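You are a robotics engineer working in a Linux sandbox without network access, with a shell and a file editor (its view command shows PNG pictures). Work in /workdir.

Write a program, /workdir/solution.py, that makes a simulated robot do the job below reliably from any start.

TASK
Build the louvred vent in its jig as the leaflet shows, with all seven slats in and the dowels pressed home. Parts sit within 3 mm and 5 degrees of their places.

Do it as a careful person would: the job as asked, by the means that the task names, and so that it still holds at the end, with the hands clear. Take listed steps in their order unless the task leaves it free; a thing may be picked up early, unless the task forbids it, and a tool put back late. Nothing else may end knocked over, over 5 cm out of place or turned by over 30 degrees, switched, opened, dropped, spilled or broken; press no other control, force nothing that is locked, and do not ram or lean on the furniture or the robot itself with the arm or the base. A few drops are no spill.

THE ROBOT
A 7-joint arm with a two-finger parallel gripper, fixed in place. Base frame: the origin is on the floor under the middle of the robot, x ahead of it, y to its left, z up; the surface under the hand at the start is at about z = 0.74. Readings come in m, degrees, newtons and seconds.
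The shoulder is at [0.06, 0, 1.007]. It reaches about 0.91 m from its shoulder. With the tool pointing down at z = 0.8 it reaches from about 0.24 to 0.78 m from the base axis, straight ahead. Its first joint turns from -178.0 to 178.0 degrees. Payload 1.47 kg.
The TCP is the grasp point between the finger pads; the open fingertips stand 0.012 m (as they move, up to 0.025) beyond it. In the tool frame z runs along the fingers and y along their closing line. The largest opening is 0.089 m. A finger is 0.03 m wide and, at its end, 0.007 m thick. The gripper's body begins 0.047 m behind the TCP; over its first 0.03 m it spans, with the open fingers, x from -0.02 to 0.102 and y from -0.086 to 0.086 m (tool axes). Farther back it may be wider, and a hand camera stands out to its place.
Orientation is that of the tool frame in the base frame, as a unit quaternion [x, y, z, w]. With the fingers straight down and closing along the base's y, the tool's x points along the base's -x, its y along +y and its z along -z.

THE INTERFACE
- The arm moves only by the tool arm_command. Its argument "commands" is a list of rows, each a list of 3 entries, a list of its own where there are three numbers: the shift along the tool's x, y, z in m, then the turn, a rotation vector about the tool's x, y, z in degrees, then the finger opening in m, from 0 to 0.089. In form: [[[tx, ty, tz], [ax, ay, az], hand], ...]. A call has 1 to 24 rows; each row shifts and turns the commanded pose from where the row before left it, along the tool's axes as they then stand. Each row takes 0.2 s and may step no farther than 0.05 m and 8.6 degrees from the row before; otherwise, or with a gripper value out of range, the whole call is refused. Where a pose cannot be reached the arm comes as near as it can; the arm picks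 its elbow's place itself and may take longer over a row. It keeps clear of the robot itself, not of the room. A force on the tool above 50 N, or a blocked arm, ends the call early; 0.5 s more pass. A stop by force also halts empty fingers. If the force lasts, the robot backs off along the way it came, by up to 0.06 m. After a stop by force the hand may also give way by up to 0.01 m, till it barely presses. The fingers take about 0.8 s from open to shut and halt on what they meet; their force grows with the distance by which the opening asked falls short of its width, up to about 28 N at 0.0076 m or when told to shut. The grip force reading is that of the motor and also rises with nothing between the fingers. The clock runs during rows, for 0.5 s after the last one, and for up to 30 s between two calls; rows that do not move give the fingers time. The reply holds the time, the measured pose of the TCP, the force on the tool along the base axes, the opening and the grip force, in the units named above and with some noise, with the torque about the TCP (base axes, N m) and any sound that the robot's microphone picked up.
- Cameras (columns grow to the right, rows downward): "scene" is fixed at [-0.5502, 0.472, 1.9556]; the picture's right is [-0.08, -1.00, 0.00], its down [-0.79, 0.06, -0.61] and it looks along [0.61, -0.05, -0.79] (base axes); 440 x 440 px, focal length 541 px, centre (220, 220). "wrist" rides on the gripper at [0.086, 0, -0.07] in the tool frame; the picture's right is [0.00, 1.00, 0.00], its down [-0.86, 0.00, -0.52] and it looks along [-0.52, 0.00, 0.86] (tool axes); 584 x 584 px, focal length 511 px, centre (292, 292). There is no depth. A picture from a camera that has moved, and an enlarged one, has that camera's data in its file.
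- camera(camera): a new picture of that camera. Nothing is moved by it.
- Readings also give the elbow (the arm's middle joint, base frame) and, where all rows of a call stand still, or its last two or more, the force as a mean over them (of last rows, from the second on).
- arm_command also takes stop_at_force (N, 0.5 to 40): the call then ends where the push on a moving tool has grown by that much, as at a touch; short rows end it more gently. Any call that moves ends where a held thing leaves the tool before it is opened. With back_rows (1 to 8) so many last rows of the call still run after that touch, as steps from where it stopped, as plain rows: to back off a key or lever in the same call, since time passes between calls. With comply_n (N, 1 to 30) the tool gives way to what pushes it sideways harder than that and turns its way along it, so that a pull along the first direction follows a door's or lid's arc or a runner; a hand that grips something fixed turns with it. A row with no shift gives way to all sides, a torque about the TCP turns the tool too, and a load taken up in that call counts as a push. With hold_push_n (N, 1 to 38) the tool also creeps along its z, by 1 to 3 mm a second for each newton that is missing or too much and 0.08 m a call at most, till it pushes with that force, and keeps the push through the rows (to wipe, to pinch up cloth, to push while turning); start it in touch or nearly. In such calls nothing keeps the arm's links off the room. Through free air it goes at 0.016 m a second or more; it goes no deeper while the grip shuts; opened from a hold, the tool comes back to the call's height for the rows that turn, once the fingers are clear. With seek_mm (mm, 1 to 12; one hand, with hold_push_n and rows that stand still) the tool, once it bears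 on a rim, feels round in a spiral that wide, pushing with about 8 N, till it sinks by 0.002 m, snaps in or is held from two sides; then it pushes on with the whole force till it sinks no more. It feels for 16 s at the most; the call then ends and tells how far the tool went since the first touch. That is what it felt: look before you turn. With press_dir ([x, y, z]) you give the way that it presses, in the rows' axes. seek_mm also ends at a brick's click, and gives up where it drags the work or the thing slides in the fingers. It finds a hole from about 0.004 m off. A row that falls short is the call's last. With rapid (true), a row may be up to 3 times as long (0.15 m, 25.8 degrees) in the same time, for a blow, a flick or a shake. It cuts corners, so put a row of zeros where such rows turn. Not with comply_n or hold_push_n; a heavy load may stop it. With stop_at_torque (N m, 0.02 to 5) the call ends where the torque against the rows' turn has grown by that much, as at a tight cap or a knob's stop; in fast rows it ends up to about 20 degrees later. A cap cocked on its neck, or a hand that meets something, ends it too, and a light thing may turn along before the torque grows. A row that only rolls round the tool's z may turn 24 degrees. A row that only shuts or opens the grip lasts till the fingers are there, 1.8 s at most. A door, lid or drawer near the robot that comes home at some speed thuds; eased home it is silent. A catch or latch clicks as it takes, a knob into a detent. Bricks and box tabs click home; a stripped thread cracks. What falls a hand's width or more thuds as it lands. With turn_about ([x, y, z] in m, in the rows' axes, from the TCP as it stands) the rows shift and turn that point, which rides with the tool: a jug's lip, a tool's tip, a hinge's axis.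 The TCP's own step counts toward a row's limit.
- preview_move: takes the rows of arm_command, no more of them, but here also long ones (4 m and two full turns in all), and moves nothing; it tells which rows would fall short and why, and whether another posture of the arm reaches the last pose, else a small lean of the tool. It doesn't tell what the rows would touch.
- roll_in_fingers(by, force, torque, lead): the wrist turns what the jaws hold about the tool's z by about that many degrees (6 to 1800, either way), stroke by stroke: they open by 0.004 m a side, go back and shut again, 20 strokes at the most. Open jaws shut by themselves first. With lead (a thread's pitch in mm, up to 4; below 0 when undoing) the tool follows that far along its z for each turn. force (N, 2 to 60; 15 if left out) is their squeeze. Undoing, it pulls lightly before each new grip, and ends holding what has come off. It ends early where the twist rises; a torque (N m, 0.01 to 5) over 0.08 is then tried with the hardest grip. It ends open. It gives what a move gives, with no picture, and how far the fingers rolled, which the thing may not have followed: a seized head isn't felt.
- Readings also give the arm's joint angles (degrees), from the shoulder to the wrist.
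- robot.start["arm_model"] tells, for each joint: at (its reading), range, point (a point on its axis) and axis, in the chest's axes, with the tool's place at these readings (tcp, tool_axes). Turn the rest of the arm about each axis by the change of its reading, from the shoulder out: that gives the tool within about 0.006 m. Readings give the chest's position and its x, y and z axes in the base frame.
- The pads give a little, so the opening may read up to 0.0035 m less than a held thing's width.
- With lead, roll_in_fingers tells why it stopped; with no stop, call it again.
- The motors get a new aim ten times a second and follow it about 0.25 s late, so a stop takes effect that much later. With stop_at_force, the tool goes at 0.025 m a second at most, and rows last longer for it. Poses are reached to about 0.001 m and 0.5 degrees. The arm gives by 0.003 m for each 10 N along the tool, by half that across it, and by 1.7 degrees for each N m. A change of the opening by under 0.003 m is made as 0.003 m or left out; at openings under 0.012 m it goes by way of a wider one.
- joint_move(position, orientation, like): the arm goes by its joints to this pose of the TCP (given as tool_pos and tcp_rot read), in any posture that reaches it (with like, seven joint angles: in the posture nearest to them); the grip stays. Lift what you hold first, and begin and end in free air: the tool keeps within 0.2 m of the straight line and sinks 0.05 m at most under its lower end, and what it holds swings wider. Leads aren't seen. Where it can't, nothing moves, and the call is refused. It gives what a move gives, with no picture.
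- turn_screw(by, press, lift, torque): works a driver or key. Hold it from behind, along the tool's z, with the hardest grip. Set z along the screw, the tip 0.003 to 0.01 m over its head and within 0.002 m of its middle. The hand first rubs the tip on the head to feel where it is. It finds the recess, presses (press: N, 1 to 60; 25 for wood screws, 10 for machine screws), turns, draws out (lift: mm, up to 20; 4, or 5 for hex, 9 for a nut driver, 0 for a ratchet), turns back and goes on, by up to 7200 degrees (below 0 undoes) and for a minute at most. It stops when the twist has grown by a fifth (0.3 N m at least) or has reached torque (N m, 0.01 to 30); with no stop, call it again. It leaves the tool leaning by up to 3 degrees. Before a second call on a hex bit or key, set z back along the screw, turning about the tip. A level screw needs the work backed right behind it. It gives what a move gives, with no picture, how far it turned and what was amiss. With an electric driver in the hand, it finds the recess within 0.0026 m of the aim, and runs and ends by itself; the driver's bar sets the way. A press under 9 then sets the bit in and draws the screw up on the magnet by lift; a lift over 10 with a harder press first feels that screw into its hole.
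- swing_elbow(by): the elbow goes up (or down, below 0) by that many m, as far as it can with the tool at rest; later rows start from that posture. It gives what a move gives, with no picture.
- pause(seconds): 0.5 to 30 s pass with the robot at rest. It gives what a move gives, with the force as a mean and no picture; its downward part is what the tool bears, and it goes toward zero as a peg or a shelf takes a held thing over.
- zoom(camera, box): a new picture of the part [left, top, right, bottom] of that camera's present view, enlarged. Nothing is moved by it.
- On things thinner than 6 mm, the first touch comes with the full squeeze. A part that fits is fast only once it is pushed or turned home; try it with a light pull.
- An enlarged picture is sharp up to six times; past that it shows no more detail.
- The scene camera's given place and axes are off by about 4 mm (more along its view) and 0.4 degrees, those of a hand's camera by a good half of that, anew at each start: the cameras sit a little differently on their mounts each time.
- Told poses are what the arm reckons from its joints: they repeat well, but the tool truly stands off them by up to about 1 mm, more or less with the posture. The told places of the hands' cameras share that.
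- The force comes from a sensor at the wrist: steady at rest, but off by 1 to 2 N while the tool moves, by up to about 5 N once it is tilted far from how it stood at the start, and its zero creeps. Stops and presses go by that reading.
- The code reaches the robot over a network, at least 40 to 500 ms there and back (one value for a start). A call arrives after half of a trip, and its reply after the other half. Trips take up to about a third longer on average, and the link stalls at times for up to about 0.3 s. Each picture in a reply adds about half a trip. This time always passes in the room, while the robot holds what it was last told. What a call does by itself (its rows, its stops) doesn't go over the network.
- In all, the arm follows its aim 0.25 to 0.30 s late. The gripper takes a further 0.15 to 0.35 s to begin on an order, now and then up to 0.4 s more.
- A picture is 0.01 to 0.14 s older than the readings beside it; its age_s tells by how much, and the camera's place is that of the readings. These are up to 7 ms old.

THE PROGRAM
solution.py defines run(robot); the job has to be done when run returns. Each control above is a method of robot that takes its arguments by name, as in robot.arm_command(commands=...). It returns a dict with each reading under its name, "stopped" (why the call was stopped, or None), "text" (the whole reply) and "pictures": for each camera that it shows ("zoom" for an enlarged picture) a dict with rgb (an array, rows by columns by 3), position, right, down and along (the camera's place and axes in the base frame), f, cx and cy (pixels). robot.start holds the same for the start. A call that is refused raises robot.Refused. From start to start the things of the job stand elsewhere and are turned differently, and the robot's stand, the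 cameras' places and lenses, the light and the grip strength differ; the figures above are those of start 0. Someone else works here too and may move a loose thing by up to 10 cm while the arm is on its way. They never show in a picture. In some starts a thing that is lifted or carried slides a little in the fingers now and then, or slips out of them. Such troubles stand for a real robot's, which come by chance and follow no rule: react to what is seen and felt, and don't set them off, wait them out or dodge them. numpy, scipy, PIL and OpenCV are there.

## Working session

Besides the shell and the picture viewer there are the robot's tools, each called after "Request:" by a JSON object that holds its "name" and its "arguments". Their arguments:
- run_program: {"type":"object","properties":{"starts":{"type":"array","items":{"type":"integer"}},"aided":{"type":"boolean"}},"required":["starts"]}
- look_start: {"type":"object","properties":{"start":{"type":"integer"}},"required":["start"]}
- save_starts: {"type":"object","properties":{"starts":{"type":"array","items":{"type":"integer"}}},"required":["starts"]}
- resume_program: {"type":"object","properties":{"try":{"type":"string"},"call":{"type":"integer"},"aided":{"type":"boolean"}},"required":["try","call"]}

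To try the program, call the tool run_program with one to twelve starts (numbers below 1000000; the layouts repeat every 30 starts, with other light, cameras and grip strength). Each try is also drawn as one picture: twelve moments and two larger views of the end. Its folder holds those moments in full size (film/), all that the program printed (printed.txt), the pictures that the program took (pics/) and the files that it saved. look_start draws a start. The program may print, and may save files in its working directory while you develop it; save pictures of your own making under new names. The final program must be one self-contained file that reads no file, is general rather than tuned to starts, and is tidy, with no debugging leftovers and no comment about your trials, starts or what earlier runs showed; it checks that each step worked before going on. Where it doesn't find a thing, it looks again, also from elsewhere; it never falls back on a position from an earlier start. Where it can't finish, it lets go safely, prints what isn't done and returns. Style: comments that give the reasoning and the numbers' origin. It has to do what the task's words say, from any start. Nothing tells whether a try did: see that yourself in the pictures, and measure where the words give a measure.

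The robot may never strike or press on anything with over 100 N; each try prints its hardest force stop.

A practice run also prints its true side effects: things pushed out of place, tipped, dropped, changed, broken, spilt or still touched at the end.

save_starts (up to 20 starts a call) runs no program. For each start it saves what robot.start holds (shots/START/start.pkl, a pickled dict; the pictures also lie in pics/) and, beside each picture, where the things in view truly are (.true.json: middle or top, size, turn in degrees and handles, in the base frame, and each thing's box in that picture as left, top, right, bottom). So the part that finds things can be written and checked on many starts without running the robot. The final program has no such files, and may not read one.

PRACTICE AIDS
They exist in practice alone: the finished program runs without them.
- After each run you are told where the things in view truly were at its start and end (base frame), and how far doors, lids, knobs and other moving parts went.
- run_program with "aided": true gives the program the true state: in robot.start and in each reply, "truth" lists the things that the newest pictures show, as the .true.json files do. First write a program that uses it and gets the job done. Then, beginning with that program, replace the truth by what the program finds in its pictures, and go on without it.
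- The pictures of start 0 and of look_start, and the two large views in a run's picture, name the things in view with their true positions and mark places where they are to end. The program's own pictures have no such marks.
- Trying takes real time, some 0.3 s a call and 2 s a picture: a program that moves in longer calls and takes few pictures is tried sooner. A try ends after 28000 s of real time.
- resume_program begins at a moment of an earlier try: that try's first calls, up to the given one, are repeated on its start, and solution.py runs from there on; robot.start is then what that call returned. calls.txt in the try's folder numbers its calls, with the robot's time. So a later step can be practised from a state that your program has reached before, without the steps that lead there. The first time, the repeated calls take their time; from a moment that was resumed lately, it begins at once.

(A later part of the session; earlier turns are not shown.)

```bash
cd /workdir && cat src/g_build.py | sed -n 420,900p
```

```text
        frame, tool = drift @ seat.frame @ shift(*np.array(aim) * MM), lie @ inv(self.hold)
        home = frame @ tool
        short = self.planner.release(seat, seat.frame @ tool, self.room(), self.grip, least=0)
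        if short is None:
            raise Trouble(f'the {seat.name} has slid too far in the fingers')
        first, *others = (frame @ station @ tool for station in seat.stations(1 if tool[0, 0] > 0 else -1))
        arm.move(*[seat.backed(first, 0.008)] * 2, first, step=0.012, rest=2)
        idle = np.array(arm.reply['torque'])

        def caught():
            # A part that catches at one end swivels between the pads, which takes 0.3 N m but hardly any force.
            return abs((arm.reply['torque'] - idle) @ home[:3, 1]) > 0.25

        self.engaged = seat
        # The arm lags its aim, so it rests at each corner.
        arm.follow([T for T in others for _ in range(3)], step=0.002, stop_at_force=seat.push)
        entered = (arm.measured[:3, 3] - home[:3, 3]) @ frame[:3, 2] < seat.travel - 2.5 * MM and not caught()
        if entered:
            self.push(seat, home, short)
            entered = not (short and caught())
        picture = self.snap()
        self.see_hold(picture)
        T = inv(drift) @ picture.tool @ self.hold
        along, _, angle = seat.error(T)
        if seat.kind is RAIL and along < seat.travel - 0.015 and angle < 2.5:
            return True   # both tails are in; if it sticks it would lift the jambs, so it is pressed home instead
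        return entered and seat.guides(T)

    def back_out(self):
        """Draw the held part out of its guides; returns False if it is stuck there."""
        arm, seat = self.arm, self.engaged
        by = seat.foot(seat.frame @ seat.lies[0]) + seat.travel + 0.012 - seat.foot(arm.aim @ self.hold)
        # The first millimetres take the push off. After that a pull of 7 N would lift the whole frame.
        for T, force in ((seat.backed(arm.aim, 0.004), 20), (seat.backed(arm.aim, max(by, 0.005)), 5)):
            if arm.follow([T], step=0.004, stop_at_force=force):
                return False
        self.engaged = None
        return True

    def insert(self, seat, lie):
        """Take the held part into its seat."""
        for aim in AIMS:
            picture = self.snap()
            if not self.see_hold(picture):
                raise Trouble(f'the {seat.kind.name} is not seen in the fingers')
            if self.enter(seat, lie, self.see_frame(picture), aim) or not self.back_out():
                return
            if self.kinematics.solve_from(self.before(seat, lie), self.arm.joints) is None:
                raise Trouble(f'the {seat.name} has slid too far in the fingers')
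            self.arm.move(self.before(seat, lie), step=0.008, rest=1)
            self.arm.take_posture(self.arm.joints)
        raise Trouble(f'the {seat.name} does not go in')

    def bear(self, seat, home, idle, force, until):
        """Push on till the hand is `until` before home or has borne on with that force; returns how far it stays short.

        The arm gives sideways under a push, by up to 0.4 of it, which would cock and wedge a dowel.
        So it goes in small steps, each of which also steers the side force out (the arm gives 0.35 mm per N).
        """
        arm, way, borne = self.arm, seat.frame[:3, 2], 0
        for _ in range(40):
            felt = np.array(arm.reply['ft_force']) - idle
            left, push = (arm.measured[:3, 3] - home[:3, 3]) @ way, felt @ way
            borne += push > force
            step = 0.35 * (felt - push * way) - np.clip(0.3 * (force + 1 - push), -1, 2) * way
            if left < until or borne > 3 or arm.follow([shift(*step * MM) @ arm.aim], rest=2):
                break
        return left

    def insert_dowel(self, seat, lie):
        """The pads hide how a dowel lies in them, so it feels for its hole. Once in, it would lift the jamb if pulled."""
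        arm = self.arm
        home = self.see_frame(self.snap()) @ seat.frame @ lie @ inv(self.hold)
        for aim in DOWEL_AIMS:
            aside = apply(turn('z', heading(home[:3, 0])), (*aim, 0)) * MM
            arm.move(shift(*aside) @ seat.backed(home, seat.travel + 0.004), step=0.006, rest=3)
            idle = np.array(arm.reply['ft_force'])
            self.engaged = seat
            # It sinks 5 mm into its hole before the fit tightens.
            if self.bear(seat, home, idle, 3, seat.travel - 0.004) < seat.travel - 0.003:
                self.bear(seat, home, idle, seat.push, seat.most + 1.5 * MM)
                if self.holds():
                    return
            if not self.holds() or not self.back_out():
                break
        raise Trouble(f'the {seat.name} does not go in')

    def let_go(self, way):
        """Open a little and draw the fingers back the way they came, as far as the arm reaches."""
        arm = self.arm
        self.held = self.engaged = None
        arm.set_fingers(self.grip.loose)
        arm.follow([self.planner.shifted(arm.aim, arm.joints, 0.035 * way, bend=3)[0]], step=0.009)

    def press(self, seat, spot, start, force):
        """Push a spot (in the seat's frame) home with the shut fingers; returns how far it stays short."""
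        arm, hand = self.arm, Hand(0)
        room = self.room()
        point = apply(seat.frame, spot)
        options = []
        for a in range(0, 360, 90):
            T = flat(*point, heading(self.jig[:3, 0]) + a) @ DOWN @ shift(z=-tip(0))
            q = self.planner.posture(T, room)
            if q is not None and room.gap(raised(T, 0.002), hand) > 0:
                options.append((self.kinematics.strain(q) + abs(q[6] - arm.joints[6]) / 400, a, T))
        if not options:
            raise Trouble(f'the fingers cannot get at the {seat.name}')
        home = min(options, key=lambda option: option[:2])[2]
        arm.opening = 0
        self.travel(seat.backed(home, start + 0.008), 0.085)
        idle = np.array(arm.reply['ft_force'])
        arm.follow([seat.backed(home, -0.004)], step=0.002, stop_at_force=4)
        left = (arm.measured[:3, 3] - home[:3, 3]) @ seat.frame[:3, 2]
        if left < seat.travel - 2 * MM:   # else it rests on the rim of its guides
            left = self.bear(seat, home, idle, force, -2.5 * MM)
        arm.follow([seat.backed(home, max(left, 0) + by) for by in (0.003, 0.02)], step=0.008)
        return left

    # ------------------------------------------------------------------ parts that lie awkwardly

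    def free_spots(self, thing, axis):
        """Seats for a thing with this axis upright, the handiest first: at an easy reach, and near the jig."""
        kind, boxes = thing.kind, self.room(thing).boxes
        lies = [(turn('y', 90), turn('x', 90), np.eye(4))[axis] @ twin for twin in HALF_TURNS]
        if kind is SLAT and axis != 1:   # it is too thin to stand by itself
            slats = boxes_of(other for other in self.loose if other.kind is SLAT and other is not thing)
            for block, slot in itertools.product((other for other in self.loose if other.kind is SLAT_BLOCK), SLOTS):
                T = block.pose @ shift(0, slot, SLOT_FLOOR - SLAT_BLOCK.half[2] + kind.half[axis])
                if gap(apply(T @ lies[0], kind.points), slats) > 0.012:
                    yield Seat('slot', kind, T, lies, 0.016)
            return
        spots = [flat(*apply(self.bench, (x, y, kind.half[axis])), heading(self.jig[:3, 0]) + a) for a in range(0, 180, 30)
                 for x, y in itertools.product(*(np.arange(low + 0.08, high - 0.08, 0.04) for low, high in BENCH))]
        spots.sort(key=lambda T: 3 * abs(self.kinematics.radius(T[:3, 3]) - 0.42) + apart(T, self.jig)[0])
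        for T in spots:
            points = apply(T @ lies[0], kind.points)
            on_bench = apply(inv(self.bench), points)[:, :2, None] - BENCH
            if (on_bench * [1, -1]).min() > 0.04 and gap(points, boxes) > 0.025:
                yield Seat('bench', kind, T, lies, 0.004)

    def set_down(self, T):
        """Lower the held part to T, or till something bears it if it has slid in the fingers.

        A slat feels for its slot, where it sinks 16 mm deeper than beside it.
        """
        arm, thing = self.arm, self.held
        in_slot, highest = thing.kind is SLAT and abs(T[2, 1]) < 0.5, 0
        self.travel(raised(T @ inv(self.hold), 0.04))
        seen = thing.kind.red and self.see_hold(self.snap())
        for aside in 2 * SLOT_AIMS:
            home = T @ shift(y=aside * MM) @ inv(self.hold)
            arm.move(raised(home, 0.036), step=0.008, rest=1)
            if not (self.holds() and arm.follow([raised(home, -0.012)], step=0.002, stop_at_force=3)):
                raise Trouble(f'nothing was felt under the {thing.kind.name}')
            left = arm.measured[2, 3] - home[2, 3]
            highest = max(highest, left)
            if not in_slot or left < max(0.007, highest - 0.011):
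                place = (arm.measured @ self.hold)[:3, 3]
                on_something = seen and left > 5 * MM
                thing.pose = pose(T[:3, :3], [*place[:2], place[2] if on_something else T[2, 3]])
                self.loose.append(thing)
                return self.let_go(T[:3, :3] @ self.grip.way)
            arm.move(raised(home, 0.036))
        raise Trouble('the slat does not go into its slot')

    def takes(self, thing, choices):
        """The grips that can be taken on a thing, but for those that were tried in vain."""
        fresh = [grip for grip in choices
                 if not any(np.less(apart(thing.pose @ grip.tool, T), (0.008, 8)).all() for T in self.tried)]
        return self.planner.takes(thing, fresh, self.room(thing))

    def stage(self, thing, choices, axis, onward, seat=None):
        """Move a part with one of these grips so that this axis is upright; returns whether that could be done.

        Where it is put down, one of the onward grips has to take it, and to the seat if one is given.
        """
        planner, kind, room, options = self.planner, thing.kind, self.room(thing), []
        takes = list(itertools.islice(self.takes(thing, choices), 8))
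        for spot in itertools.islice(self.free_spots(thing, axis), 150 * bool(takes)):
            for lie in spot.lies:
                move = planner.transfer(takes, Seat(spot.name, kind, spot.frame, [lie], spot.travel), room)
                if move:
                    there = planner.takes(Thing(kind, spot.frame @ lie), onward, room)
                    next_move = planner.transfer(there, seat, room) if seat else next(there, None)
                    if next_move:
                        options.append((move[0] + next_move[0], spot.frame @ lie, move[1]))
            if len(options) > 7:
                break
        if options:
            _, T, grip = min(options, key=lambda option: option[0])
            self.pick(thing, grip)
            self.set_down(T)
        return bool(options)

    def rearrange(self, thing, seat):
        """Bring a part that cannot be built in from where it lies one move nearer to that; returns whether it could.

        One that lies on its side is stood on end, where the fingers get at its other faces. If it lies too
        cramped for the leaning hand that this takes, it is first moved into the open.
        """
        kind = thing.kind
        upright, sideways, inverted = ([grip for grip in FALLEN_GRIPS[kind] if round(grip.way[2]) == up] for up in (1, 0, -1))
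        upright = CARRYING_GRIPS[kind] + upright * thing.stray
        tipping = [grip for grip in sideways + inverted if grip.lean >= 45]
        return self.stage(thing, upright, 2, FITTING_GRIPS[kind], seat) or thing.stray and (
            self.stage(thing, tipping, 0, upright)
            or self.stage(thing, sideways, 1, tipping)
            or self.stage(thing, upright + inverted, 2, upright + tipping))

    def drag(self, thing):
        """Slide a part that no grip gets at into the open, with the shut fingertips pressed on it."""
        arm, room, hand, options = self.arm, self.room(thing), bare_hand(0), []
        above = thing.pose[:3, 3] + 0.4 * UP
        top = above - UP * first_hit(above, -UP[None], thing.boxes)[0]
        points = apply(raised(thing.pose, 2 * MM), thing.kind.points)
        for a, b in itertools.product(range(0, 360, 30), range(0, 360, 45)):
            by, T = 0.05 * turn('z', a)[:3, 0], flat(*top, b) @ DOWN @ shift(z=-tip(0))
            on_bench = apply(inv(self.bench), top + by)[:2, None] - BENCH
            gaps = [gap(points + part * by, room.boxes) for part in (0, 0.3, 1)]
            if (on_bench * [1, -1]).min() > 0.04 and gaps[1] > min(gaps[0], 0) - MM:
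                cost = sum(self.planner.stand(shift(*part * by) @ T, UP, room, hand)[0] for part in (0, 1))
                options.append((cost - gaps[2] / 0.01, T, by))
        cost, T, by = min(options, key=lambda option: option[0], default=(np.inf, None, None))
        if cost == np.inf:
            raise Trouble(f'no grip takes the {thing.kind.name} from where it lies')
        arm.opening = 0
        self.travel(raised(T, 0.02))
        if arm.follow([raised(T, -0.006)], step=0.002, stop_at_force=4):
            arm.follow([shift(*by) @ raised(arm.aim, -MM)], step=0.005, stop_at_force=12)
        self.rise(0.04)
        thing.stray = True
        self.take_stock([thing.kind])

    def rake_in(self, strip):
        room, options = self.room(), []
        for rake, along in itertools.product(RAKES, np.arange(-0.16, 0.161, 0.04)):
            T = strip.pose @ shift(along) @ rake.tool
            inward = -T[:3, 0] * [1, 1, 0] / np.linalg.norm(T[:2, 0])
            if inward @ (T[:3, 3] - self.kinematics.shoulder) < 0:
                cost, _ = self.planner.stand(T, UP, room, bare_hand(OPEN))
                options.append((rake.cost + cost + abs(along) / 0.04, T, inward))
        cost, T, inward = min(options, key=lambda option: option[0])
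        if cost == np.inf:
            raise Trouble('a cover strip is out of reach')
        arm = self.arm
        self.hover(T, UP)
        if not arm.follow([raised(T, 0.03), T], step=0.005, stop_at_force=4):
            arm.follow([shift(*inward * 0.09) @ T], step=0.005, stop_at_force=6)
        arm.follow([shift(*-inward * 0.006) @ arm.aim, raised(arm.aim, 0.06)], step=0.01)
        self.loose.remove(strip)
        self.take_stock([STRIP])

    # ------------------------------------------------------------------ the steps

    def plan(self, seat):
        """The handiest loose part for the seat, its grip and how it is to lie there.

        A fallen part goes first, as it may lie on others.
        """
        for _ in range(5):
            things = sorted((thing for thing in self.loose if thing.kind is seat.kind),
                            key=lambda thing: (not thing.stray, self.kinematics.radius(thing.pose[:3, 3])))
            if not things:
                raise Trouble(f'no {seat.kind.name} is to be found')
            for stray in (True, False):
                group = [thing for thing in things if thing.stray == stray]
                for thing in group:
                    # The grips for building in are too exact to be taken on a part that leans by over 4 degrees.
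                    plan = thing.pose[2, 2] > 0.997 and self.planner.transfer(
                        self.takes(thing, FITTING_GRIPS[seat.kind]), seat, self.room(thing))
                    if plan:
                        return thing, *plan[1:]
                if any(self.rearrange(thing, seat) for thing in group):
                    break
            else:
                far = self.kinematics.radius(things[0].pose[:3, 3]) > 0.55
                (self.rake_in if seat.kind is STRIP and far else self.drag)(things[0])
        raise Trouble(f'no grip takes the {seat.name} to its place')

    def fetch(self, seat):
        """Get a part into the seat's guides, unless one has fallen in by itself."""
        thing = next((thing for thing in self.loose if thing.kind is seat.kind and seat.guides(thing.pose)), None)
        if thing:
            self.loose.remove(thing)
        else:
            thing, grip, lie = self.plan(seat)
            self.pick(thing, grip)
            self.travel(self.before(seat, lie))
            (self.insert_dowel if seat.kind is DOWEL else self.insert)(seat, lie)
            thing.pose = self.arm.measured @ self.hold
            self.let_go(seat.frame[:3, 2])
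        thing.short = seat.least if seat.kind is DOWEL else seat.error(thing.pose)[0]
        thing.pose = seat.frame @ seat.lies[0]
        self.built[seat.name] = thing

    def build_in(self, name):
        seat = self.seat(name)
        kind = seat.kind
        if name not in self.built:
            self.fetch(seat)
        thing = self.built[name]
        if kind is not SLAT:
            # A dowel's press fit takes 10 to 14 N. A part is home where twice that gains no more way.
            for force in (28, 36):
                if thing.short > (1.5 if kind is DOWEL else 2) * MM:
                    thing.short = self.press(seat, (0, 0, kind.half[0 if kind is DOWEL else 2]), seat.travel, force)
            if thing.short > 2.8 * MM:
                if thing.short > seat.tight:   # it rests on something and has to come off again
                    self.strike_off(name)
                raise Trouble(f'the {name} stands {thing.short / MM:.0f} mm proud')
        for _ in range(3):
            left = self.check(name)
            if left < 2 * MM:
                self.done.add(name)
                self.tried = []
                return
            if kind is SLAT:   # its own weight has not taken it all the way
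                self.press(seat, (0, -0.0028, SLAT_HALF[2] - 0.0006), left, 10)
        raise Trouble(f'the {name} stays {left / MM:.0f} mm short of home')

    def check(self, name):
        """How far a part that was let go of shows from home; it is struck off if no picture shows it there."""
        first = STEPS[name][1] or -np.sign(self.arm.joints[6])
        for side in (first, -first):
            pictures = self.look_into_jig(side)
            left = self.see_seated(self.seat(name), pictures)
            if left is not None:
                return left
        self.strike_off(name)
        raise Trouble(f'the {name} is not seen in its place')

    def strike_off(self, name):
        thing = self.built.pop(name)
        thing.stray = True
        self.loose.append(thing)
        self.done.discard(name)

    def put_back(self):
        """To where it came from; or to a free spot, if it came from where it had fallen."""
        thing, grip = self.held, copy.copy(self.grip)
        grip.tool = inv(self.hold)
        for spot in itertools.islice(self.free_spots(thing, 1 if abs(grip.way[1]) > 0.5 else 2), 150 * thing.stray):
            plan = self.planner.transfer([(0, grip, self.arm.joints)], spot, self.room())
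            if plan:
                return self.set_down(spot.frame @ plan[2])
        return self.set_down(thing.pose)

    def free_hand(self):
        """Put down what is still in the hand, at worst on what lies under it, and lift the hand off the work."""
        arm = self.arm
        for attempt in range(3):
            with contextlib.suppress(Trouble):
                arm.follow([arm.aim])
                if not self.holds() or self.engaged and not self.back_out():
                    break
                if attempt == 2:
                    arm.follow([raised(arm.aim, self.level - self.hand().lowest(arm.aim) - 0.02)], step=0.005, stop_at_force=3)
                    break
                if attempt:
                    self.held.stray = True
                    self.rise(0.03)
                self.put_back()
        if self.held:
            thing, seat = self.held, self.engaged
            thing.pose = arm.measured @ self.hold
            if not seat:   # till it is seen, take it to have fallen straight down
                thing.pose = raised(thing.pose, self.level - apply(thing.pose, thing.kind.points)[:, 2].min())
            thing.stray = True
            self.loose.append(thing)
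            self.let_go(seat.frame[:3, 2] if seat else UP)
        self.rise(0.04)

    def recover(self):
        """After a trouble, look at everything afresh. Till a rail joins them, a jamb may have been knocked out."""
        self.free_hand()
        if len(self.built) <= len(JAMBS):
            for name in list(self.built):
                with contextlib.suppress(Trouble):
                    self.check(name)
        if self.measured_up:
            self.take_stock([STEPS[self.to_do()[0]][0]])

    def prepare(self):
        self.find_jig()
        pictures = self.survey()
        self.leaflet = find_leaflet(pictures, self.bench, AREA)
        self.feel_plate()
        self.calibrate()
        self.measured_up = True
        self.take_stock(PARTS, pictures)

    def to_do(self):
        return [name for name in STEPS if name not in self.done]

    def work(self):
        """Take the steps in their order; give up after ten troubles in a row."""
        troubles = 0
        for _ in range(3 * len(STEPS)):
            if not self.to_do() or troubles == 10:
                return
            try:
                if troubles:
                    self.recover()
                if not self.measured_up:
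                    self.prepare()
                self.build_in(self.to_do()[0])
                troubles = 0
            except (Trouble, self.robot.Refused) as trouble:
                print(f'Trouble: {trouble}.')
                troubles += 1


def run(robot):
    builder = Builder(robot)
    try:
        builder.work()
    finally:
        if builder.to_do():
            with contextlib.suppress(Trouble, robot.Refused):
                builder.free_hand()
                builder.rise(0.1)
            print('Not done: ' + ', '.join(builder.to_do()) + '.')
        else:   # the last check has left the hand 0.2 m over the work
            print('The vent is built.')
```

```bash
cd /workdir && cat src/f_plan.py; cat dev/lg.sh; cat dev/wrap.py
```

```text
# ---------------------------------------------------------------------------- planning

SPARE = 0.010        # the fingers come in this much wider than a part
LET_GO = 0.006       # and open by this much to let go of it
ROOM = 0.0015        # the least gap between the hand and anything else


class Room:
    """What the hand has to keep clear of: things and walls as boxes, and the bench under them."""

    def __init__(self, things, walls, level):
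        self.boxes, self.walls, self.level = things + walls, walls, level
        self.points = box_outline(things, 0.006)

    def gap(self, T, hand):
        corners = apply(inv(T), self.points)
        corners = corners[((corners > hand.points.min(0) - 0.02) & (corners < hand.points.max(0) + 0.02)).all(1)]
        return min(gap(apply(T, hand.points), self.boxes), gap(corners, hand.boxes) if len(corners) else 1)

    def clear(self, T, hand):
        """The gap for work at T. The bench's height is known best, and a wall has to leave room to open and turn."""
        if hand.lowest(T) < self.level or gap(apply(T, BODY_POINTS), self.walls) < 0.04:
            return -1
        return self.gap(T, hand)


@functools.cache
def close_edges(kind, roll):
    """A kind's edges for close pictures from the side that this roll turns up, in that side's frame."""
    return moved(turn('x', -roll), balanced(kind.outline, 4)) if roll else kind.close


class Grip:
    """A way to hold a thing, with the pads' lowest corner `depth` under its top.

    The hand is turned by `yaw` against the thing; at 0 the fingers close along its y and the camera is
    on its +x side. The pads lie `offset` from its middle toward the camera's side. `lean` tips the fingers
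    that way, which lifts the camera. With a `roll` about its length, another of its faces counts as its top.
    `cost` ranks the grips of one kind.
    """

    def __init__(self, kind, cost, offset, lean, depth, yaw, roll):
        self.cost, self.lean, self.face, self.edges = cost, lean, turn('x', roll), close_edges(kind, roll)
        self.way = self.face[:3, 2]
        self.half = half = np.abs(kind.half @ self.face[:3, :3])
        self.width = 2 * half[0 if yaw % 180 else 1]
        self.loose = max(self.width + LET_GO, 0.0125)   # narrower openings go by way of a wider one
        a = np.radians(lean)
        tips = shift(offset + PAD * np.cos(a) * np.clip(lean / 45, -1, 1), 0, half[2] - depth + PAD * abs(np.sin(a)))
        self.tool = self.face @ turn('z', yaw) @ tips @ DOWN @ turn('y', lean) @ shift(z=-tip(self.width))
        self.pivot = apply(turn('z', yaw), (offset, 0, half[2] - depth / 2))   # in the face's frame


def grips(kind, choices, yaws=(0, 180), rolls=(0,)):
    """choices are (cost, offset, lean, depth) in mm and degrees; those that bring the palm too near are left out."""
    every = [Grip(kind, cost, offset * MM, lean, depth * MM, yaw, roll)
             for cost, offset, lean, depth in choices for yaw in yaws for roll in rolls]
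    return [grip for grip in every if gap(apply(grip.tool, BODY_POINTS), [(np.eye(4), kind.half)]) > 0]


def carrying(kind, offsets, depths, rolls=(0,)):
    """Grips that only have to carry a thing; the best is upright, deep and over the middle."""
    return grips(kind, [(abs(offset) / max(offsets) + abs(lean) / 30 + i / 2, offset, lean, depth)
                        for offset in sorted({*offsets, *(-offset for offset in offsets)})
                        for i, depth in enumerate(depths) for lean in (0, 15, -15, 30, -30, 45, 60)], rolls=rolls)


# A dowel close by the jig, or far off and lying crosswise, can only be taken by its ends.
CARRYING_GRIPS = {
    **{kind: carrying(kind, (0, 30, 60, 90), (28, 18)) for kind in JAMBS.values()},
    RAIL: carrying(RAIL, (0, 20, 40, 58), (28, 14)),
    SLAT: carrying(SLAT, (0, 25, 50), (18,)),
    DOWEL: carrying(DOWEL, (0, 9), (9.2, 8.2)) + grips(DOWEL, [(1.2, offset, 0, 9.2) for offset in (20, -20)]) + grips(
        DOWEL, [(0.8, 0, 0, 9.2), (1.1, 11, 0, 9.2), (1.1, -11, 0, 9.2), (1.4, 2, 20, 9.2), (1.4, -2, -20, 9.2),
                (1.8, 0, 33, 9.2), (2.3, 0, 45, 9.2), (2.8, 2, 60, 9.2), (3, 0, 0, 8.2)], yaws=(90, 270)),
    STRIP: carrying(STRIP, (0, 40, 80), (11.5,)),
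}

# For parts that have fallen over. The shallower grips stay above the jig's plate or a strip close by.
FALLEN_GRIPS = {
    **{kind: carrying(kind, (0, 30, 70), (20, 8.5), (90, 270)) + carrying(kind, (0, 30, 70), (28, 18), (180,))
       for kind in JAMBS.values()},
    RAIL: carrying(RAIL, (0, 25, 55), (15, 8), (90, 270)),
    SLAT: carrying(SLAT, (0, 25, 50, 70), (11, 6.2, 5.3), (90, 270)) + carrying(SLAT, (0, 25, 50, 70), (12, 7), (0, 180)),
    DOWEL: [],
    STRIP: carrying(STRIP, (0, 40, 80), (28, 18), (90, 270)),
}

# A strip too far off for any grip is raked in: the open fingers lean over it and come down behind it.
RAKES = grips(STRIP, [(lean / 30, 41, lean, 10.5) for lean in (25, 35, 45, 55)], yaws=(90, 270))

# Grips for building in. The camera sees about 80 mm ahead of the pads, so rails, slats and strips
# are held such that an end or a hole is in view. A lying dowel is taken by one end with the hand
# leaning 60 degrees, which leaves it leaning 30 degrees the other way once the dowel stands up.
FITTING_GRIPS = {
    **{kind: CARRYING_GRIPS[kind] for kind in JAMBS.values()},
    RAIL: grips(RAIL, [(cost + i / 2, offset, lean, depth) for i, depth in enumerate((28, 20)) for cost, offset, lean
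                            in ((0, 0, 15), (0.4, 15, 0), (0.6, 0, 30), (1.2, 35, -12), (1.5, -10, 45))]),
    SLAT: grips(SLAT, [(lean / 50 + abs(aside) / 20, max(0, 12 - lean) + aside, lean, 13 + lean / 10)
                            for lean in (0, 15, 23, 30, 35, 40, 50, 60) for aside in (0, 15, -15)[:2 + (lean > 20)]]),
    DOWEL: grips(DOWEL, [(abs(lean - 60) / 10, -7, lean, 9.2) for lean in (60, 55, 63)]),
    STRIP: grips(STRIP, [(abs(offset) / 50 + lean / 50, offset, lean, 11.5) for offset, lean in
                              ((40, 0), (65, 0), (90, 0), (22, 15), (45, 15), (8, 30), (35, 30))]),
}


# Ways into the guides, in mm: a shift toward the end on the camera's side, a shift across, and how far that end and
# the other are past the guides' rim. A jamb or a slat has 1 mm of play or less, so one end goes in first with room
# to spare and then guides the other. A slat meets its groove's lower wall 7.7 mm before the sharp lip of the upper
# one, so it passes the first on the far side and then leans on it to pass the lip.
JAMB_ENTRY = [(-3, 0, -4, -12), (-3, 0, 5, -3), (1, 0, 5, -3), (1, 0, 5, 5), (0, 0, 7, 7)]
SLAT_ENTRY = [(-2, -1, -4, -10), (-2, -1, 5, -1), (0.8, -1, 5, -1), (0.8, -1, 5, 5), (0, 1, 5, 5), (0, 1, 11.5, 11.5)]
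PLAIN_ENTRY = [(0, 0, -4, -4), (0, 0, 7, 7)]
# After a miss the part is aimed anew, and then off to each side by a little more than its play (mm along, across).
AIMS = [(0, 0), (0, 0), (1.5, 0), (-1.5, 0), (0, 1.4), (0, -1.4), (3, 0), (-3, 0)]
# A dowel's chamfer finds its hole from 1.9 mm off (mm toward the camera, and aside).
DOWEL_AIMS = [(0, 0), (-2.4, 0), (2.4, 0), (0, 2.2), (0, -2.2), (-4.6, 0), (4.6, 0)]
SLOT_AIMS = [0, 2.2, -2.2, 4.4, -4.4, 6.6, -6.6]   # and so does a slat's with a slot of its block


class Seat:
    """Where a part belongs. It goes in along the frame's -z and first meets its guides `travel` before home.

    `lies` are its possible poses in that frame. The hand takes it in at least to `least` before
    home, and at most to `most`, with a push of no more than `push`. From `tight` before home on it may sit fast.
    """

    def __init__(self, name, kind, frame, lies, travel, entry=PLAIN_ENTRY, least=0.0, most=0.0, push=14, tight=0.0):
        self.name, self.kind, self.frame, self.lies = name, kind, frame, lies
        self.travel, self.entry, self.least, self.most, self.push, self.tight = travel, entry, least, most, push, tight

    def stations(self, ahead):
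        """The entry as moves in the seat's frame; ahead is 1 if the camera is on the frame's +x side, else -1."""
        half = self.kind.half
        return [shift(ahead * along, across, self.travel - (lead + trail) / 2 - half[2])
                @ turn('y', np.degrees(ahead * (lead - trail) / (2 * half[0]))) @ shift(z=half[2])
                for along, across, lead, trail in np.array(self.entry) * MM]

    def foot(self, T):
        """The level, along the way in, of the foremost corner of a part at T."""
        return apply(inv(self.frame) @ T, CORNERS * self.kind.half)[:, 2].min()

    def backed(self, T, by):
        return shift(*self.frame[:3, 2] * by) @ T

    def error(self, T):
        """How far a part at T is from home: along the way in, across it, and in degrees."""
        offset = apply(inv(self.frame), T[:3, 3])
        if self.kind is DOWEL:
            angle = np.degrees(np.arccos(min(1, abs(T[:3, 0] @ self.frame[:3, 2]))))
        else:
            angle = min(apart(self.frame @ self.lies[0] @ twin, T)[1] for twin in self.kind.twins)
        return offset[2], np.linalg.norm(offset[:2]), angle

    def guides(self, T):
        """Whether a part at T is in so far that it can be left to itself or pressed home."""
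        along, across, angle = self.error(T)
        return along < self.least + 0.003 and across < 0.004 and angle < (12 if self.kind is DOWEL else 2.5)


class Planner:
    def __init__(self, kinematics):
        self.kinematics = kinematics

    def posture(self, T, room):
        """Joint angles for T with the forearm clear of the room, or None."""
        q = self.kinematics.solve(T)
        if q is None or gap(self.kinematics.link_points(q), room.boxes) < 0.05:
            return None
        return q

    def stand(self, T, way, room, hand):
        """The cost of having the hand at T, which it leaves along `way`, and the posture there."""
        q = self.posture(T, room)
        if q is None or self.kinematics.solve_from(raised(T, 0.03), q) is None:
            return np.inf, None
        least = min(room.clear(shift(*by * way) @ T, hand) for by in (0, 0.01, 0.025))
        if least < ROOM:
            return np.inf, None
        return self.kinematics.strain(q) + max(0, 0.006 - least) / 0.004, q

    def lookout(self, T, way, room):
        """A pose 65 mm from T along `way` for the open hand, a little aside where reach or room ask for it; or None."""
        inward = self.kinematics.bearing(T[:3, 3]) + 180
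        for by, aside in [(0, 0), *itertools.product((0.02, 0.04), (0, 45, -45, 90, -90, 180))]:
            over = shift(*by * turn('z', inward + aside)[:3, 0] + 0.065 * way) @ T
            if self.posture(over, room) is not None and room.gap(over, bare_hand(OPEN)) > 0.012:
                return over
        return None

    def release(self, seat, T, room, grip, least=ROOM):
        """How far before home the hand has to let go, T being its pose with the part at home."""
        for short in np.arange(seat.most, seat.least + 1e-6, 1.5 * MM):
            if room.clear(seat.backed(T, short), bare_hand(grip.loose)) >= least:
                return short
        return None

    def takes(self, thing, choices, room):
        """(cost, grip, posture) for each grip that the hand can take on the thing, by the grips' rank."""
        for grip in sorted(choices, key=lambda grip: grip.cost):
            T, way = thing.pose @ grip.tool, thing.pose[:3, :3] @ grip.way
            if T[2, 2] < -0.3:   # fingers that point farther up would take the wrist down to the bench
                cost, q = self.stand(T, way, room, bare_hand(grip.width + SPARE + 2 * thing.play))
                if q is not None and self.lookout(T, way, room) is not None:
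                    yield grip.cost + cost, grip, q

    def transfer(self, takes, seat, room):
        """The best (cost, grip, lie) to bring a thing to the seat, or None."""
        best, best_cost = None, np.inf
        for take_cost, grip, start in takes:
            if grip.cost >= best_cost:
                break
            for lie in seat.lies:
                T = seat.frame @ lie @ grip.tool
                q = self.posture(seat.backed(T, seat.least), room) if take_cost < best_cost and T[2, 2] < -0.3 else None
                if q is None:
                    continue
                cost = take_cost + self.kinematics.strain(q) + abs(q[6] - start[6]) / 400
                if cost >= best_cost or self.kinematics.solve_from(raised(seat.backed(T, seat.travel), 0.04), q) is None:
                    continue
                short = self.release(seat, T, room, grip)
                if short is not None and cost + (short - seat.most) / 0.006 < best_cost:
                    best_cost = cost + (short - seat.most) / 0.006
                    best = best_cost, grip, lie
        return best

    def shifted(self, T, q, by, bend=15):
        """T shifted by that vector, or by as much of it as the joints allow, and the posture there."""
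        for part in (1, 0.75, 0.5, 0.25)[:4 * by.any()]:
            solved = self.kinematics.solve_from(shift(*part * by) @ T, q, bend)
            if solved is not None:
                return shift(*part * by) @ T, solved
        return T, q

    def leg(self, start, goal, room, hand, height):
        """From over start to over goal in an even sweep of the joints, at the lowest clear level `height` or more up.

        start and goal are (pose, posture). Returns the poses on the way, or None.
        """
        kinematics = self.kinematics
        ends = [(kinematics.bearing(T[:3, 3]), kinematics.radius(T[:3, 3])) for T, _ in (start, goal)]
        for level in room.level + height + np.array([0, 0.015, 0.03, 0.05, 0.08, 0.12, 0.17, 0.22, 0.27]):
            def lifted(T, q):
                return self.shifted(T, q, UP * max(0, level - hand.lowest(T)))

            (A, qa), (B, qb) = lifted(*start), lifted(*goal)
            count = int(max(np.abs(qb - qa).max() / 6.5, apart(A, B)[0] / 0.035, apart(A, B)[1] / 7.5)) + 1
            sweep = []
            for q, (bearing, radius) in zip(np.linspace(qa, qb, count + 1)[1:-1], np.linspace(*ends, count + 1)[1:]):
                T = kinematics.forward(q)[0]
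                if hand.loaded:   # a turning wrist would swing the load out over the bench's edge, so keep it on an arc
                    T, q = self.shifted(T, q, apply(flat(*kinematics.shoulder[:2], T[2, 3], bearing), (radius, 0, 0)) - T[:3, 3])
                T, q = lifted(T, q)
                if (room.gap(T, hand) < 0.012 or hand.lowest(T) < room.level + 0.03
                        or gap(kinematics.link_points(q), room.boxes) < 0.045):
                    break
                sweep.append(T)
            else:
                if count == 1 or min(room.gap(T, hand) for T in (A, B)) > 0.008:
                    # The arm lags its aim and would cut the corners without a still row at each.
                    return [A, A, *sweep, B, B]
        return None

    def drawn_in(self, T):
        """The hand at T's bearing and at an easy reach, fingers down, as (pose, posture)."""
        shoulder = self.kinematics.shoulder
        T = flat(*shoulder[:2], max(T[2, 3], shoulder[2] - 0.1), self.kinematics.bearing(T[:3, 3])) @ shift(0.4) @ DOWN
        return T, self.kinematics.solve(T)

    def route(self, start, goal, room, hand, height):
        """Poses from start to goal, both (pose, posture), or None. The hand may have to be drawn in to pass the leaflet."""
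        for vias in ([], [start], [goal], [start, goal]):
            stops = [start] + [self.drawn_in(T) for T, _ in vias] + [goal]
            if all(q is not None for _, q in stops):
                legs = [self.leg(a, b, room, hand, height) for a, b in zip(stops, stops[1:])]
                if all(legs):
                    return sum(legs, []) + [goal[0]]
        return None
#!/bin/bash
# lg.sh RUN START FROM TO : condensed log
f=/workdir/runs/$(printf %03d $1)_start$2/log.txt
grep -n "" $f | sed -n "$3,$4p" | grep -vE " at \[|fit (calibrate|see_frame|look_into|right_way|<lambda>)|:  frame|STOCK|    call |stage axis . .* False" | cut -c1-${5:-150}


# ================= dev instrumentation
import pickle,time,traceback,builtins
np.set_printoptions(precision=2,suppress=True,linewidth=200)
LOG=[]; NCALL=[0]; TXT=[]
def print(*a): TXT.append(' '.join(str(x) for x in a))
def P6(T): return np.r_[T[:3,3]*1e3,np.degrees(rotvec(T))].round(2)
def P4(T): return np.r_[T[:3,3]*1e3,heading(T[:3,0])].round(1)
_init=Picture.__init__
def _pinit(self,data,camera):
    _init(self,data,camera); self.n=len(LOG); LOG.append(dict(data=data,fits=[],call=NCALL[0]))
Picture.__init__=_pinit
_fit=fit
def fit(edges,guess,pictures,spread,tint=WOOD,screens=(),camera_spread=None):
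    r=_fit(edges,guess,pictures,spread,tint,screens,camera_spread)
    who=sys._getframe(1).f_code.co_name
    if who not in('find_things','jamb_like','find_leaflet','find_slat_block','right_way_round','<listcomp>','fit_closely'):
        print('    fit',who,'pic',pictures[0].n,'d',P6(inv(guess)@r[0]),'share %.2f n %d'%r[1:])
        for p in pictures: LOG[p.n]['fits'].append(dict(who=who,edges=edges.astype(np.float32),guess=guess,T=r[0],spread=spread,tint=tint,screens=screens,err=p.camera.error,gain=p.camera.gain.copy(),mask=np.packbits(np.isnan(p.rgb[...,0]))))
    return r
import sys
class Spy:
    def __init__(s,r): s.r=r; s.start=r.start; s.Refused=r.Refused
    def __getattr__(s,n):
        def f(**k):
            NCALL[0]+=1; r=getattr(s.r,n)(**k)
            if n=='arm_command' and (len(k)>1 or r['stopped'] or sys._getframe(3).f_code.co_name=='enter'): print('    call',NCALL[0],'t',r['time_s'],'F',r['ft_force'],'M',r['torque'],'w',r['width'],(r['stopped'] or '')[:70])
            if 'short' in r['text'] or 'reach' in r['text'] or 'thud' in r['text'] or (r['stopped'] and 'as much as' not in r['stopped']) or 'sound' in r['text']: print('    TEXT',NCALL[0],r.get('joint angles'),r['text'].split('chest axes:')[-1][50:350].replace('\n',' | '))
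            return r
        return f
def _trace(name,after=None):
    f=getattr(Builder,name)
    def g(self,*a,**k):
        r=f(self,*a,**k)
        if after: after(self,r,*a)
        return r
    setattr(Builder,name,g)
_trace('travel',lambda s,r,*a:print('    at',P4(s.arm.aim),'q',s.arm.joints.round().astype(int),'off',P6(inv(s.arm.aim)@s.arm.measured)[:3]))
_trace('calibrate',lambda s,r:print('JIG',P4(s.jig),'cam',P6(s.camera.error)))
_trace('take_stock',lambda s,r,*a:print('STOCK',[(t.kind.name,*P4(t.pose).round().astype(int).tolist()) for t in s.loose],None if s.leaflet is None else P4(s.leaflet)))
_trace('pick',lambda s,r,t,g:print('  picked',t.kind.name,'grip',P6(g.tool),'cost',round(g.cost,2),'w',s.arm.reply['width']))
_trace('enter',lambda s,r,seat,lie,drift,aim:print('  entered',r,'aim',aim,'drift',(P6(inv(seat.frame)@drift@seat.frame))[[0,1,2,5]]))
_trace('insert_dowel',lambda s,r,seat,lie:print('  entered True dowel',P6(inv(seat.frame)@s.arm.measured@s.hold)[:3]))
_trace('back_out',lambda s,r:print('  backed out',r))
_sh=Builder.see_hold
def _see_hold(s,pic):
    h=s.hold; pv=shift(*s.grip.pivot); r=_sh(s,pic)
    if s.held.kind is not DOWEL: print('    hold pic',pic.n,r,P6(inv(h@pv)@s.hold@pv)[[0,1,2,4]])
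    return r
Builder.see_hold=_see_hold
_gl=Grain.locate
def _loc(s,pic,guess,pivot):
    r=_gl(s,pic,guess,pivot); pv=shift(*pivot); print('    grain %.2f'%r[1],P6(inv(guess@pv)@r[0]@pv)[[0,2,4]]); return r
Grain.locate=_loc
_fc=fit_closely
def fit_closely(edges,guess,picture,spread,tint,screens=()):
    r=_fc(edges,guess,picture,spread,tint,screens); who=sys._getframe(1).f_code.co_name
    if who=='see_part' or r is None: print('    close',who,'pic',picture.n,None if r is None else P6(inv(guess)@r))
    LOG[picture.n]['fits'].append(dict(who=who,edges=edges.astype(np.float32),guess=guess,T=guess if r is None else r,spread=spread,tint=tint,screens=screens,err=picture.camera.error,gain=picture.camera.gain.copy(),mask=np.packbits(np.isnan(picture.rgb[...,0]))))
    return r
_trace('press',lambda s,r,*a:print('  pressed, left %.1f'%(r*1e3)))
_trace('check',lambda s,r,*a:print('  checked, left %.1f'%(r*1e3)))
_err=Seat.error
def _e(self,T):
    r=_err(self,T)
    if sys._getframe(1).f_code.co_name=='enter': print('    seat error %.1f %.1f %.1f'%(r[0]*1e3,r[1]*1e3,r[2]))
    return r
Seat.error=_e
_trace('feel_plate',lambda s,r:print('LEVEL',s.level))
_trace('set_down',lambda s,r,*a:print('  set down',P4(s.loose[-1].pose)))
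_trace('look_into_jig',lambda s,r,*a:print('  frame',[(n,P4(inv(s.jig)@t.pose)) for n,t in s.built.items() if 'jamb' in n]))
_trace('find_fallen',lambda s,r,k,*a:print('FALLEN',k.name,[(P4(t.pose),t.pose[2,:3].round(2)) for t in s.loose[-1:]*r]))
_ls=Leftovers.search
def _search(s,half,guesses,anywhere=True):
    r=_ls(s,half,guesses,anywhere); print('    leftovers',len(s.views),'pics cover %.2f'%r[1],None if r[0] is None else (P4(r[0]),r[0][2,:3].round(2))); return r
Leftovers.search=_search
_trace('stage',lambda s,r,t,c,axis,onw,seat=None:print('  stage axis',axis,'onward' if seat else 'open',r,len(c)))
_trace('drag',lambda s,r,*a:print('  dragged'))
_trace('bear',lambda s,r,seat,home,idle,force,until:print('    bear',force,'left %.1f'%(r*1e3),'felt',(np.array(s.arm.reply['ft_force'])-idle).round(1)))
_ts=Builder.take_stock
def _take_stock(s,needed,pictures=None):
    save_state(s,'stateS%d.pkl'%len(LOG)); print('TAKE stock pic',len(LOG),[k.name for k in needed][:2]); _ts(s,needed,pictures)
Builder.take_stock=_take_stock
def save_state(b,name):
    th=lambda t:(t.kind.name,t.pose,t.stray)
    pickle.dump(dict(call=NCALL[0],err=b.camera.error,gain=b.camera.gain,level=b.level,jig=b.jig,leaflet=b.leaflet,loose=[th(t) for t in b.loose],built={n:th(t) for n,t in b.built.items()},aim=b.arm.aim,opening=b.arm.opening,model=MODEL[0]),open(name,'wb'))
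def load_state(b,d):
    K={k.name:k for k in KINDS}; th=lambda t:Thing(K[t[0]],*t[1:])
    b.camera.error,b.level,b.jig,b.leaflet=d['err'],d['level'],d['jig'],d['leaflet']; b.loose=[th(t) for t in d['loose']]; b.built={n:th(t) for n,t in d['built'].items()}
    b.camera.gain=d['gain']; b.measured_up=True; b.done=set(b.built)
    b.arm.aim,b.arm.opening=d['aim'],d['opening']; NCALL[0]=d['call']
_pb=Builder.put_back
def _put_back(s):
    try: return _pb(s)
    except Trouble as t: print('    put_back failed:',t,s.arm.joints.round()); raise
Builder.put_back=_put_back
MODEL=[None]; SKIP=(); NAMES=list(STEPS); T0=time.time(); NTR=[0]
Builder.to_do=lambda s:[n for i,n in enumerate(NAMES) if n not in s.done and FIRST<=i<LAST and i not in SKIP]
_bi=Builder.build_in
def _build_in(s,name):
    i=NAMES.index(name); save_state(s,'state%d.pkl'%i if not os.path.exists('state%d.pkl'%i) else 'state%d_%d.pkl'%(i,NTR[0])); print('STEP',i,name,'call',NCALL[0],'t',s.arm.reply['time_s'],'real',round(time.time()-T0)); _bi(s,name)
Builder.build_in=_build_in
_rec=Builder.recover
def _recover(s):
    NTR[0]+=1; print('  recover call',NCALL[0],'w',s.arm.reply['width'],P4(s.arm.measured),s.arm.joints.round()); s.robot.camera(camera='scene'); s.snap(); _rec(s)
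Builder.recover=_recover
import os
def run(robot):
    robot=Spy(robot)
    if STATE: robot.start={**robot.start,**STATE['model']}
    MODEL[0]={k:robot.start[k] for k in('arm_model','chest position')}
    b=Builder(robot)
    try:
        if STATE: load_state(b,STATE)
        if EXTRA: EXTRA(b)
        b.work()
        if b.to_do(): print('Not done',b.to_do()[0]); b.free_hand(); b.rise(0.1)
        save_state(b,'state%d.pkl'%LAST); print('END call',NCALL[0],'t',b.arm.reply['time_s'],'real',round(time.time()-T0))
    except Exception: print(traceback.format_exc())
    pickle.dump(LOG,open('log.pkl','wb')); open('log.txt','w').write('\n'.join(TXT)+'\n')
    builtins.print('; '.join(t[:70] if t[:3]!='Tra' else t[-120:] for t in TXT if t[:3] in('Tro','Tra','END','Not'))[:600])
```

```bash
cd /workdir && grep -n "stage axis 0 open True\|Trouble\|TEXT" runs/032_start40/log.txt | cut -c1-260; n=$(grep -n "stage axis 0 open True" runs/032_start40/log.txt | head -1 | cut -d: -f1); sed -n "$((n-16)),$((n+14))p" runs/032_start40/log.txt | cut -c1-330; sed -n 366,376p runs/032_start40/calls.txt | cut -c1-400
```

```text
48:Trouble: the right jamb is not where it was.
324:Trouble: the slat 6 is not seen in its place.
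361:  stage axis 0 open True 224
362:    TEXT 372 [56.1, 44.0, -44.3, 115.0, -25.5, 66.5, 126.1] 0, 0.0001, 1.0]] | stops so far: 1, the hardest at 73 N | stopped: the force on the tool passed its limit at 73 N (the readings are from after the stop); the commanded pose is now the measured one
363:Trouble: a change of posture was stopped.
542:    TEXT 683 [-10.5, 22.8, 7.1, 104.7, -2.7, 52.7, -9.9] ]] | heard: thud | stops so far: 1, the hardest at 73 N | stopped in row 20: the held thing left the tool; the commanded pose is now the measured one
543:Trouble: the part slipped out of the fingers.
STOCK [('cover strip', 416, 538, 746, 143), ('cover strip', 449, 388, 746, 3), ('dowel block', 474, -334, 749, 0), ('slat', 567, -191, 772, 77), ('slat block', 476, -168, 751, 76), ('dowel', 628, -153, 744, 113), ('dowel', 625, -320, 744, 134), ('dowel', 267, -51, 744, 69), ('dowel', 282, -341, 744, 101), ('slat', 510, 54, 780, 
STEP 9 slat 6 call 347 t 740.3 real 921
  stage axis 2 onward False 264
    at [533.   66.3 865.6  49.1] q [  8   5  -8 132  43  40 -84] off [-0.14 -0.22 -0.1 ]
    close see_part pic 83 [ 0.82 -0.67  1.02 -0.54  0.17  0.14]
    call 351 t 755.4 F [0.5, 0.0, 1.1] M [-0.1, 0.12, 0.0] w 0.06 
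    call 353 t 758.7 F [0.3, -0.3, 0.7] M [-0.03, 0.1, -0.01] w 0.05 
  picked slat grip [   5.36   23.87   -0.    -41.77 -100.84  100.84] cost 2.0 w 0.05
    at [ 499.8 -173.8  869.3  -13.5] q [ -2  50 -29  68  10 111 -17] off [ 0.33 -0.37 -0.54]
    call 356 t 767.9 F [1.0, -0.7, -3.0] M [0.18, 0.55, -0.09] w 0.05 stopped in row 12: the force on the tool changed by as much as was ask
    call 358 t 769.7 F [1.3, -1.0, -3.3] M [0.17, 0.47, -0.12] w 0.05 
    call 360 t 773.5 F [1.3, -1.0, -2.7] M [0.2, 0.53, -0.12] w 0.05 stopped in row 11: the force on the tool changed by as much as was ask
    call 363 t 778.2 F [1.2, -1.0, -2.5] M [0.19, 0.52, -0.11] w 0.05 stopped in row 11: the force on the tool changed by as much as was ask
    call 365 t 780.2 F [1.2, -1.0, -4.0] M [0.18, 0.54, -0.13] w 0.05 
    call 367 t 785.8 F [1.4, -0.6, -2.3] M [0.16, 0.51, -0.07] w 0.05 stopped in row 19: the force on the tool changed by as much as was ask
  set down [ 481.5 -170.1  823.4 -132.3]
  stage axis 0 open True 224
    TEXT 372 [56.1, 44.0, -44.3, 115.0, -25.5, 66.5, 126.1] 0, 0.0001, 1.0]] | stops so far: 1, the hardest at 73 N | stopped: the force on the tool passed its limit at 73 N (the readings are from after the stop); the commanded pose is now the measured one
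Trouble: a change of posture was stopped.
  recover call 372 w 0.0884 [492.1 -58.1 803.4 -87.6] [ 56.  44. -44. 115. -26.  66. 126.]
    call 376 t 804.1 F [0.9, -1.4, -4.0] M [-0.42, 0.21, -0.2] w 0.0888 
TAKE stock pic 85 ['slat']
    call 379 t 813.4 F [0.5, 0.2, 1.0] M [-0.11, 0.15, -0.03] w 0.0888 
    call 380 t 814.3 F [0.4, -0.2, 1.4] M [-0.09, 0.16, -0.02] w 0.0888 
    at [ 413.5  411.  1085.1   49.3] q [ 49 -10   1 120   0  38   0] off [0.07 0.15 0.23]
    at [ 657.2  418.2 1085.1   35. ] q [38 28 -4 72  3 49 -2] off [-0.37  0.32 -0.16]
    at [ 652.   150.4 1085.1   14.3] q [ 26   3 -12 106   1  40  -1] off [-0.05  0.02  0.38]
    at [ 403.8  144.8 1085.1   22.8] q [ 26 -45  -3 147  -3  47   3] off [ 0.01 -0.2   0.31]
    at [ 403.1 -109.5 1085.1  -17.7] q [-17 -48   0 148   0  49   0] off [-0.17 -0.14  0.08]
    at [ 652.  -113.4 1085.1  -10.8] q [-13   2   2 108   0  40   0] off [0.1  0.2  0.59]
    at [ 657.5 -380.4 1085.1  -32.5] q [-27  24  -8  79   4  46  -3] off [0.01 0.1  0.31]
366 781.2 s arm_command
367 785.8 s arm_command
368 787.2 s arm_command
369 788.7 s arm_command
370 796.7 s arm_command
371 798.7 s arm_command
372 800.2 s joint_move
373 800.4 s camera
374 800.7 s camera
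375 801.7 s arm_command
376 804.1 s arm_command
```

```bash
cd /workdir && cat dev/f2.py; ls runs/032_start40/*.pkl | head -50; cat dev/ed.py; cat dev/mk.py
```

```text
import sys; A=sys.argv[1:]; sys.argv=sys.argv[:1]
exec(open('/workdir/dev/f1.py').read())
def boxes_for(b,kind):
    known=b.loose+list(b.built.values())
    alike = boxes_of(thing for thing in known if thing.kind.red == kind.red)+placed(b.leaflet, LEAFLET_BOXES)
    unlike = boxes_of(thing for thing in known if thing.kind.red != kind.red) + placed(b.jig, JIG_BOXES[:1])
    (unlike if kind.red else alike).extend(placed(b.jig, JIG_BOXES[1:])); return alike,unlike
def vmap(v):
    p,val,_=v; im=np.nan_to_num(p.rgb[::2,::2]).astype(np.uint8).copy(); m=val[1:-1,1:-1]; im[m==1]=(0,255,0); im[m==0]=im[m==0]//2+np.uint8([0,0,100]); return im
if __name__=='__main__' and A:
    run,state,idx,kind=eval(A[0]); b=builder(run,state); L=load(run); pics=[wrist(L[i],b.camera) for i in idx]
    lo=Leftovers(pics,kind.red,b.bench,*boxes_for(b,kind))
    show(vcat([hcat([np.nan_to_num(p.rgb[::2,::2]).astype(np.uint8) for p in pics]),hcat([vmap(v) for v in lo.views])]))
    for p in pics:
        rgb=p.sample(apply(b.jig,[[(x,0,0) for x in (-0.05,0,0.05)]]),np.eye(3)).reshape(-1,3); print(rgb.round())
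runs/032_start40/log.pkl
runs/032_start40/state0.pkl
runs/032_start40/state1.pkl
runs/032_start40/state10.pkl
runs/032_start40/state11.pkl
runs/032_start40/state12.pkl
runs/032_start40/state13.pkl
runs/032_start40/state14.pkl
runs/032_start40/state14_4.pkl
runs/032_start40/state15.pkl
runs/032_start40/state16.pkl
runs/032_start40/state17.pkl
runs/032_start40/state1_1.pkl
runs/032_start40/state2.pkl
runs/032_start40/state3.pkl
runs/032_start40/state4.pkl
runs/032_start40/state5.pkl
runs/032_start40/state6.pkl
runs/032_start40/state7.pkl
runs/032_start40/state8.pkl
runs/032_start40/state9.pkl
runs/032_start40/state9_2.pkl
runs/032_start40/state9_3.pkl
runs/032_start40/stateS118.pkl
runs/032_start40/stateS12.pkl
runs/032_start40/stateS19.pkl
runs/032_start40/stateS71.pkl
runs/032_start40/stateS85.pkl
def sub(f,a,b,n=1):
    s=open(f).read(); assert s.count(a)>=1,(f,a); open(f,'w').write(s.replace(a,b) if n==0 else s.replace(a,b,n))
def cut(f,a,b,new):
    s=open(f).read(); i=s.index(a); j=s.index(b,i); open(f,'w').write(s[:i]+new+s[j:])
A,B,C,D,E,F,G=['/workdir/src/'+n+'.py' for n in('a_head','b_arm','c_eyes','d_parts','e_find','f_plan','g_build')]
W='/workdir/dev/wrap.py'
import sys,glob,pickle
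# mk.py final | mk.py first last [run]
src=''.join(open(f).read() for f in sorted(glob.glob('/workdir/src/*.py')))
if sys.argv[1]!='final':
    first,last=int(sys.argv[1]),int(sys.argv[2]); st=None
    if len(sys.argv)>3:
        r=sys.argv[3].split(':'); d=glob.glob('/workdir/runs/%03d_start%s'%(int(r[0]),r[1] if r[1:] else '*'))[0]; st=open(d+'/state%d.pkl'%first,'rb').read(); print(d,'call',pickle.loads(st)['call'])
    src+=open('/workdir/dev/wrap.py').read()+'\nFIRST,LAST=%d,%d\nSTATE=%s\n'%(first,last,'pickle.loads(%r)'%st if st else None)
    src+=open(sys.argv[4]).read() if len(sys.argv)>4 else 'EXTRA=None\n'
open('/workdir/solution.py','w').write(src)
```

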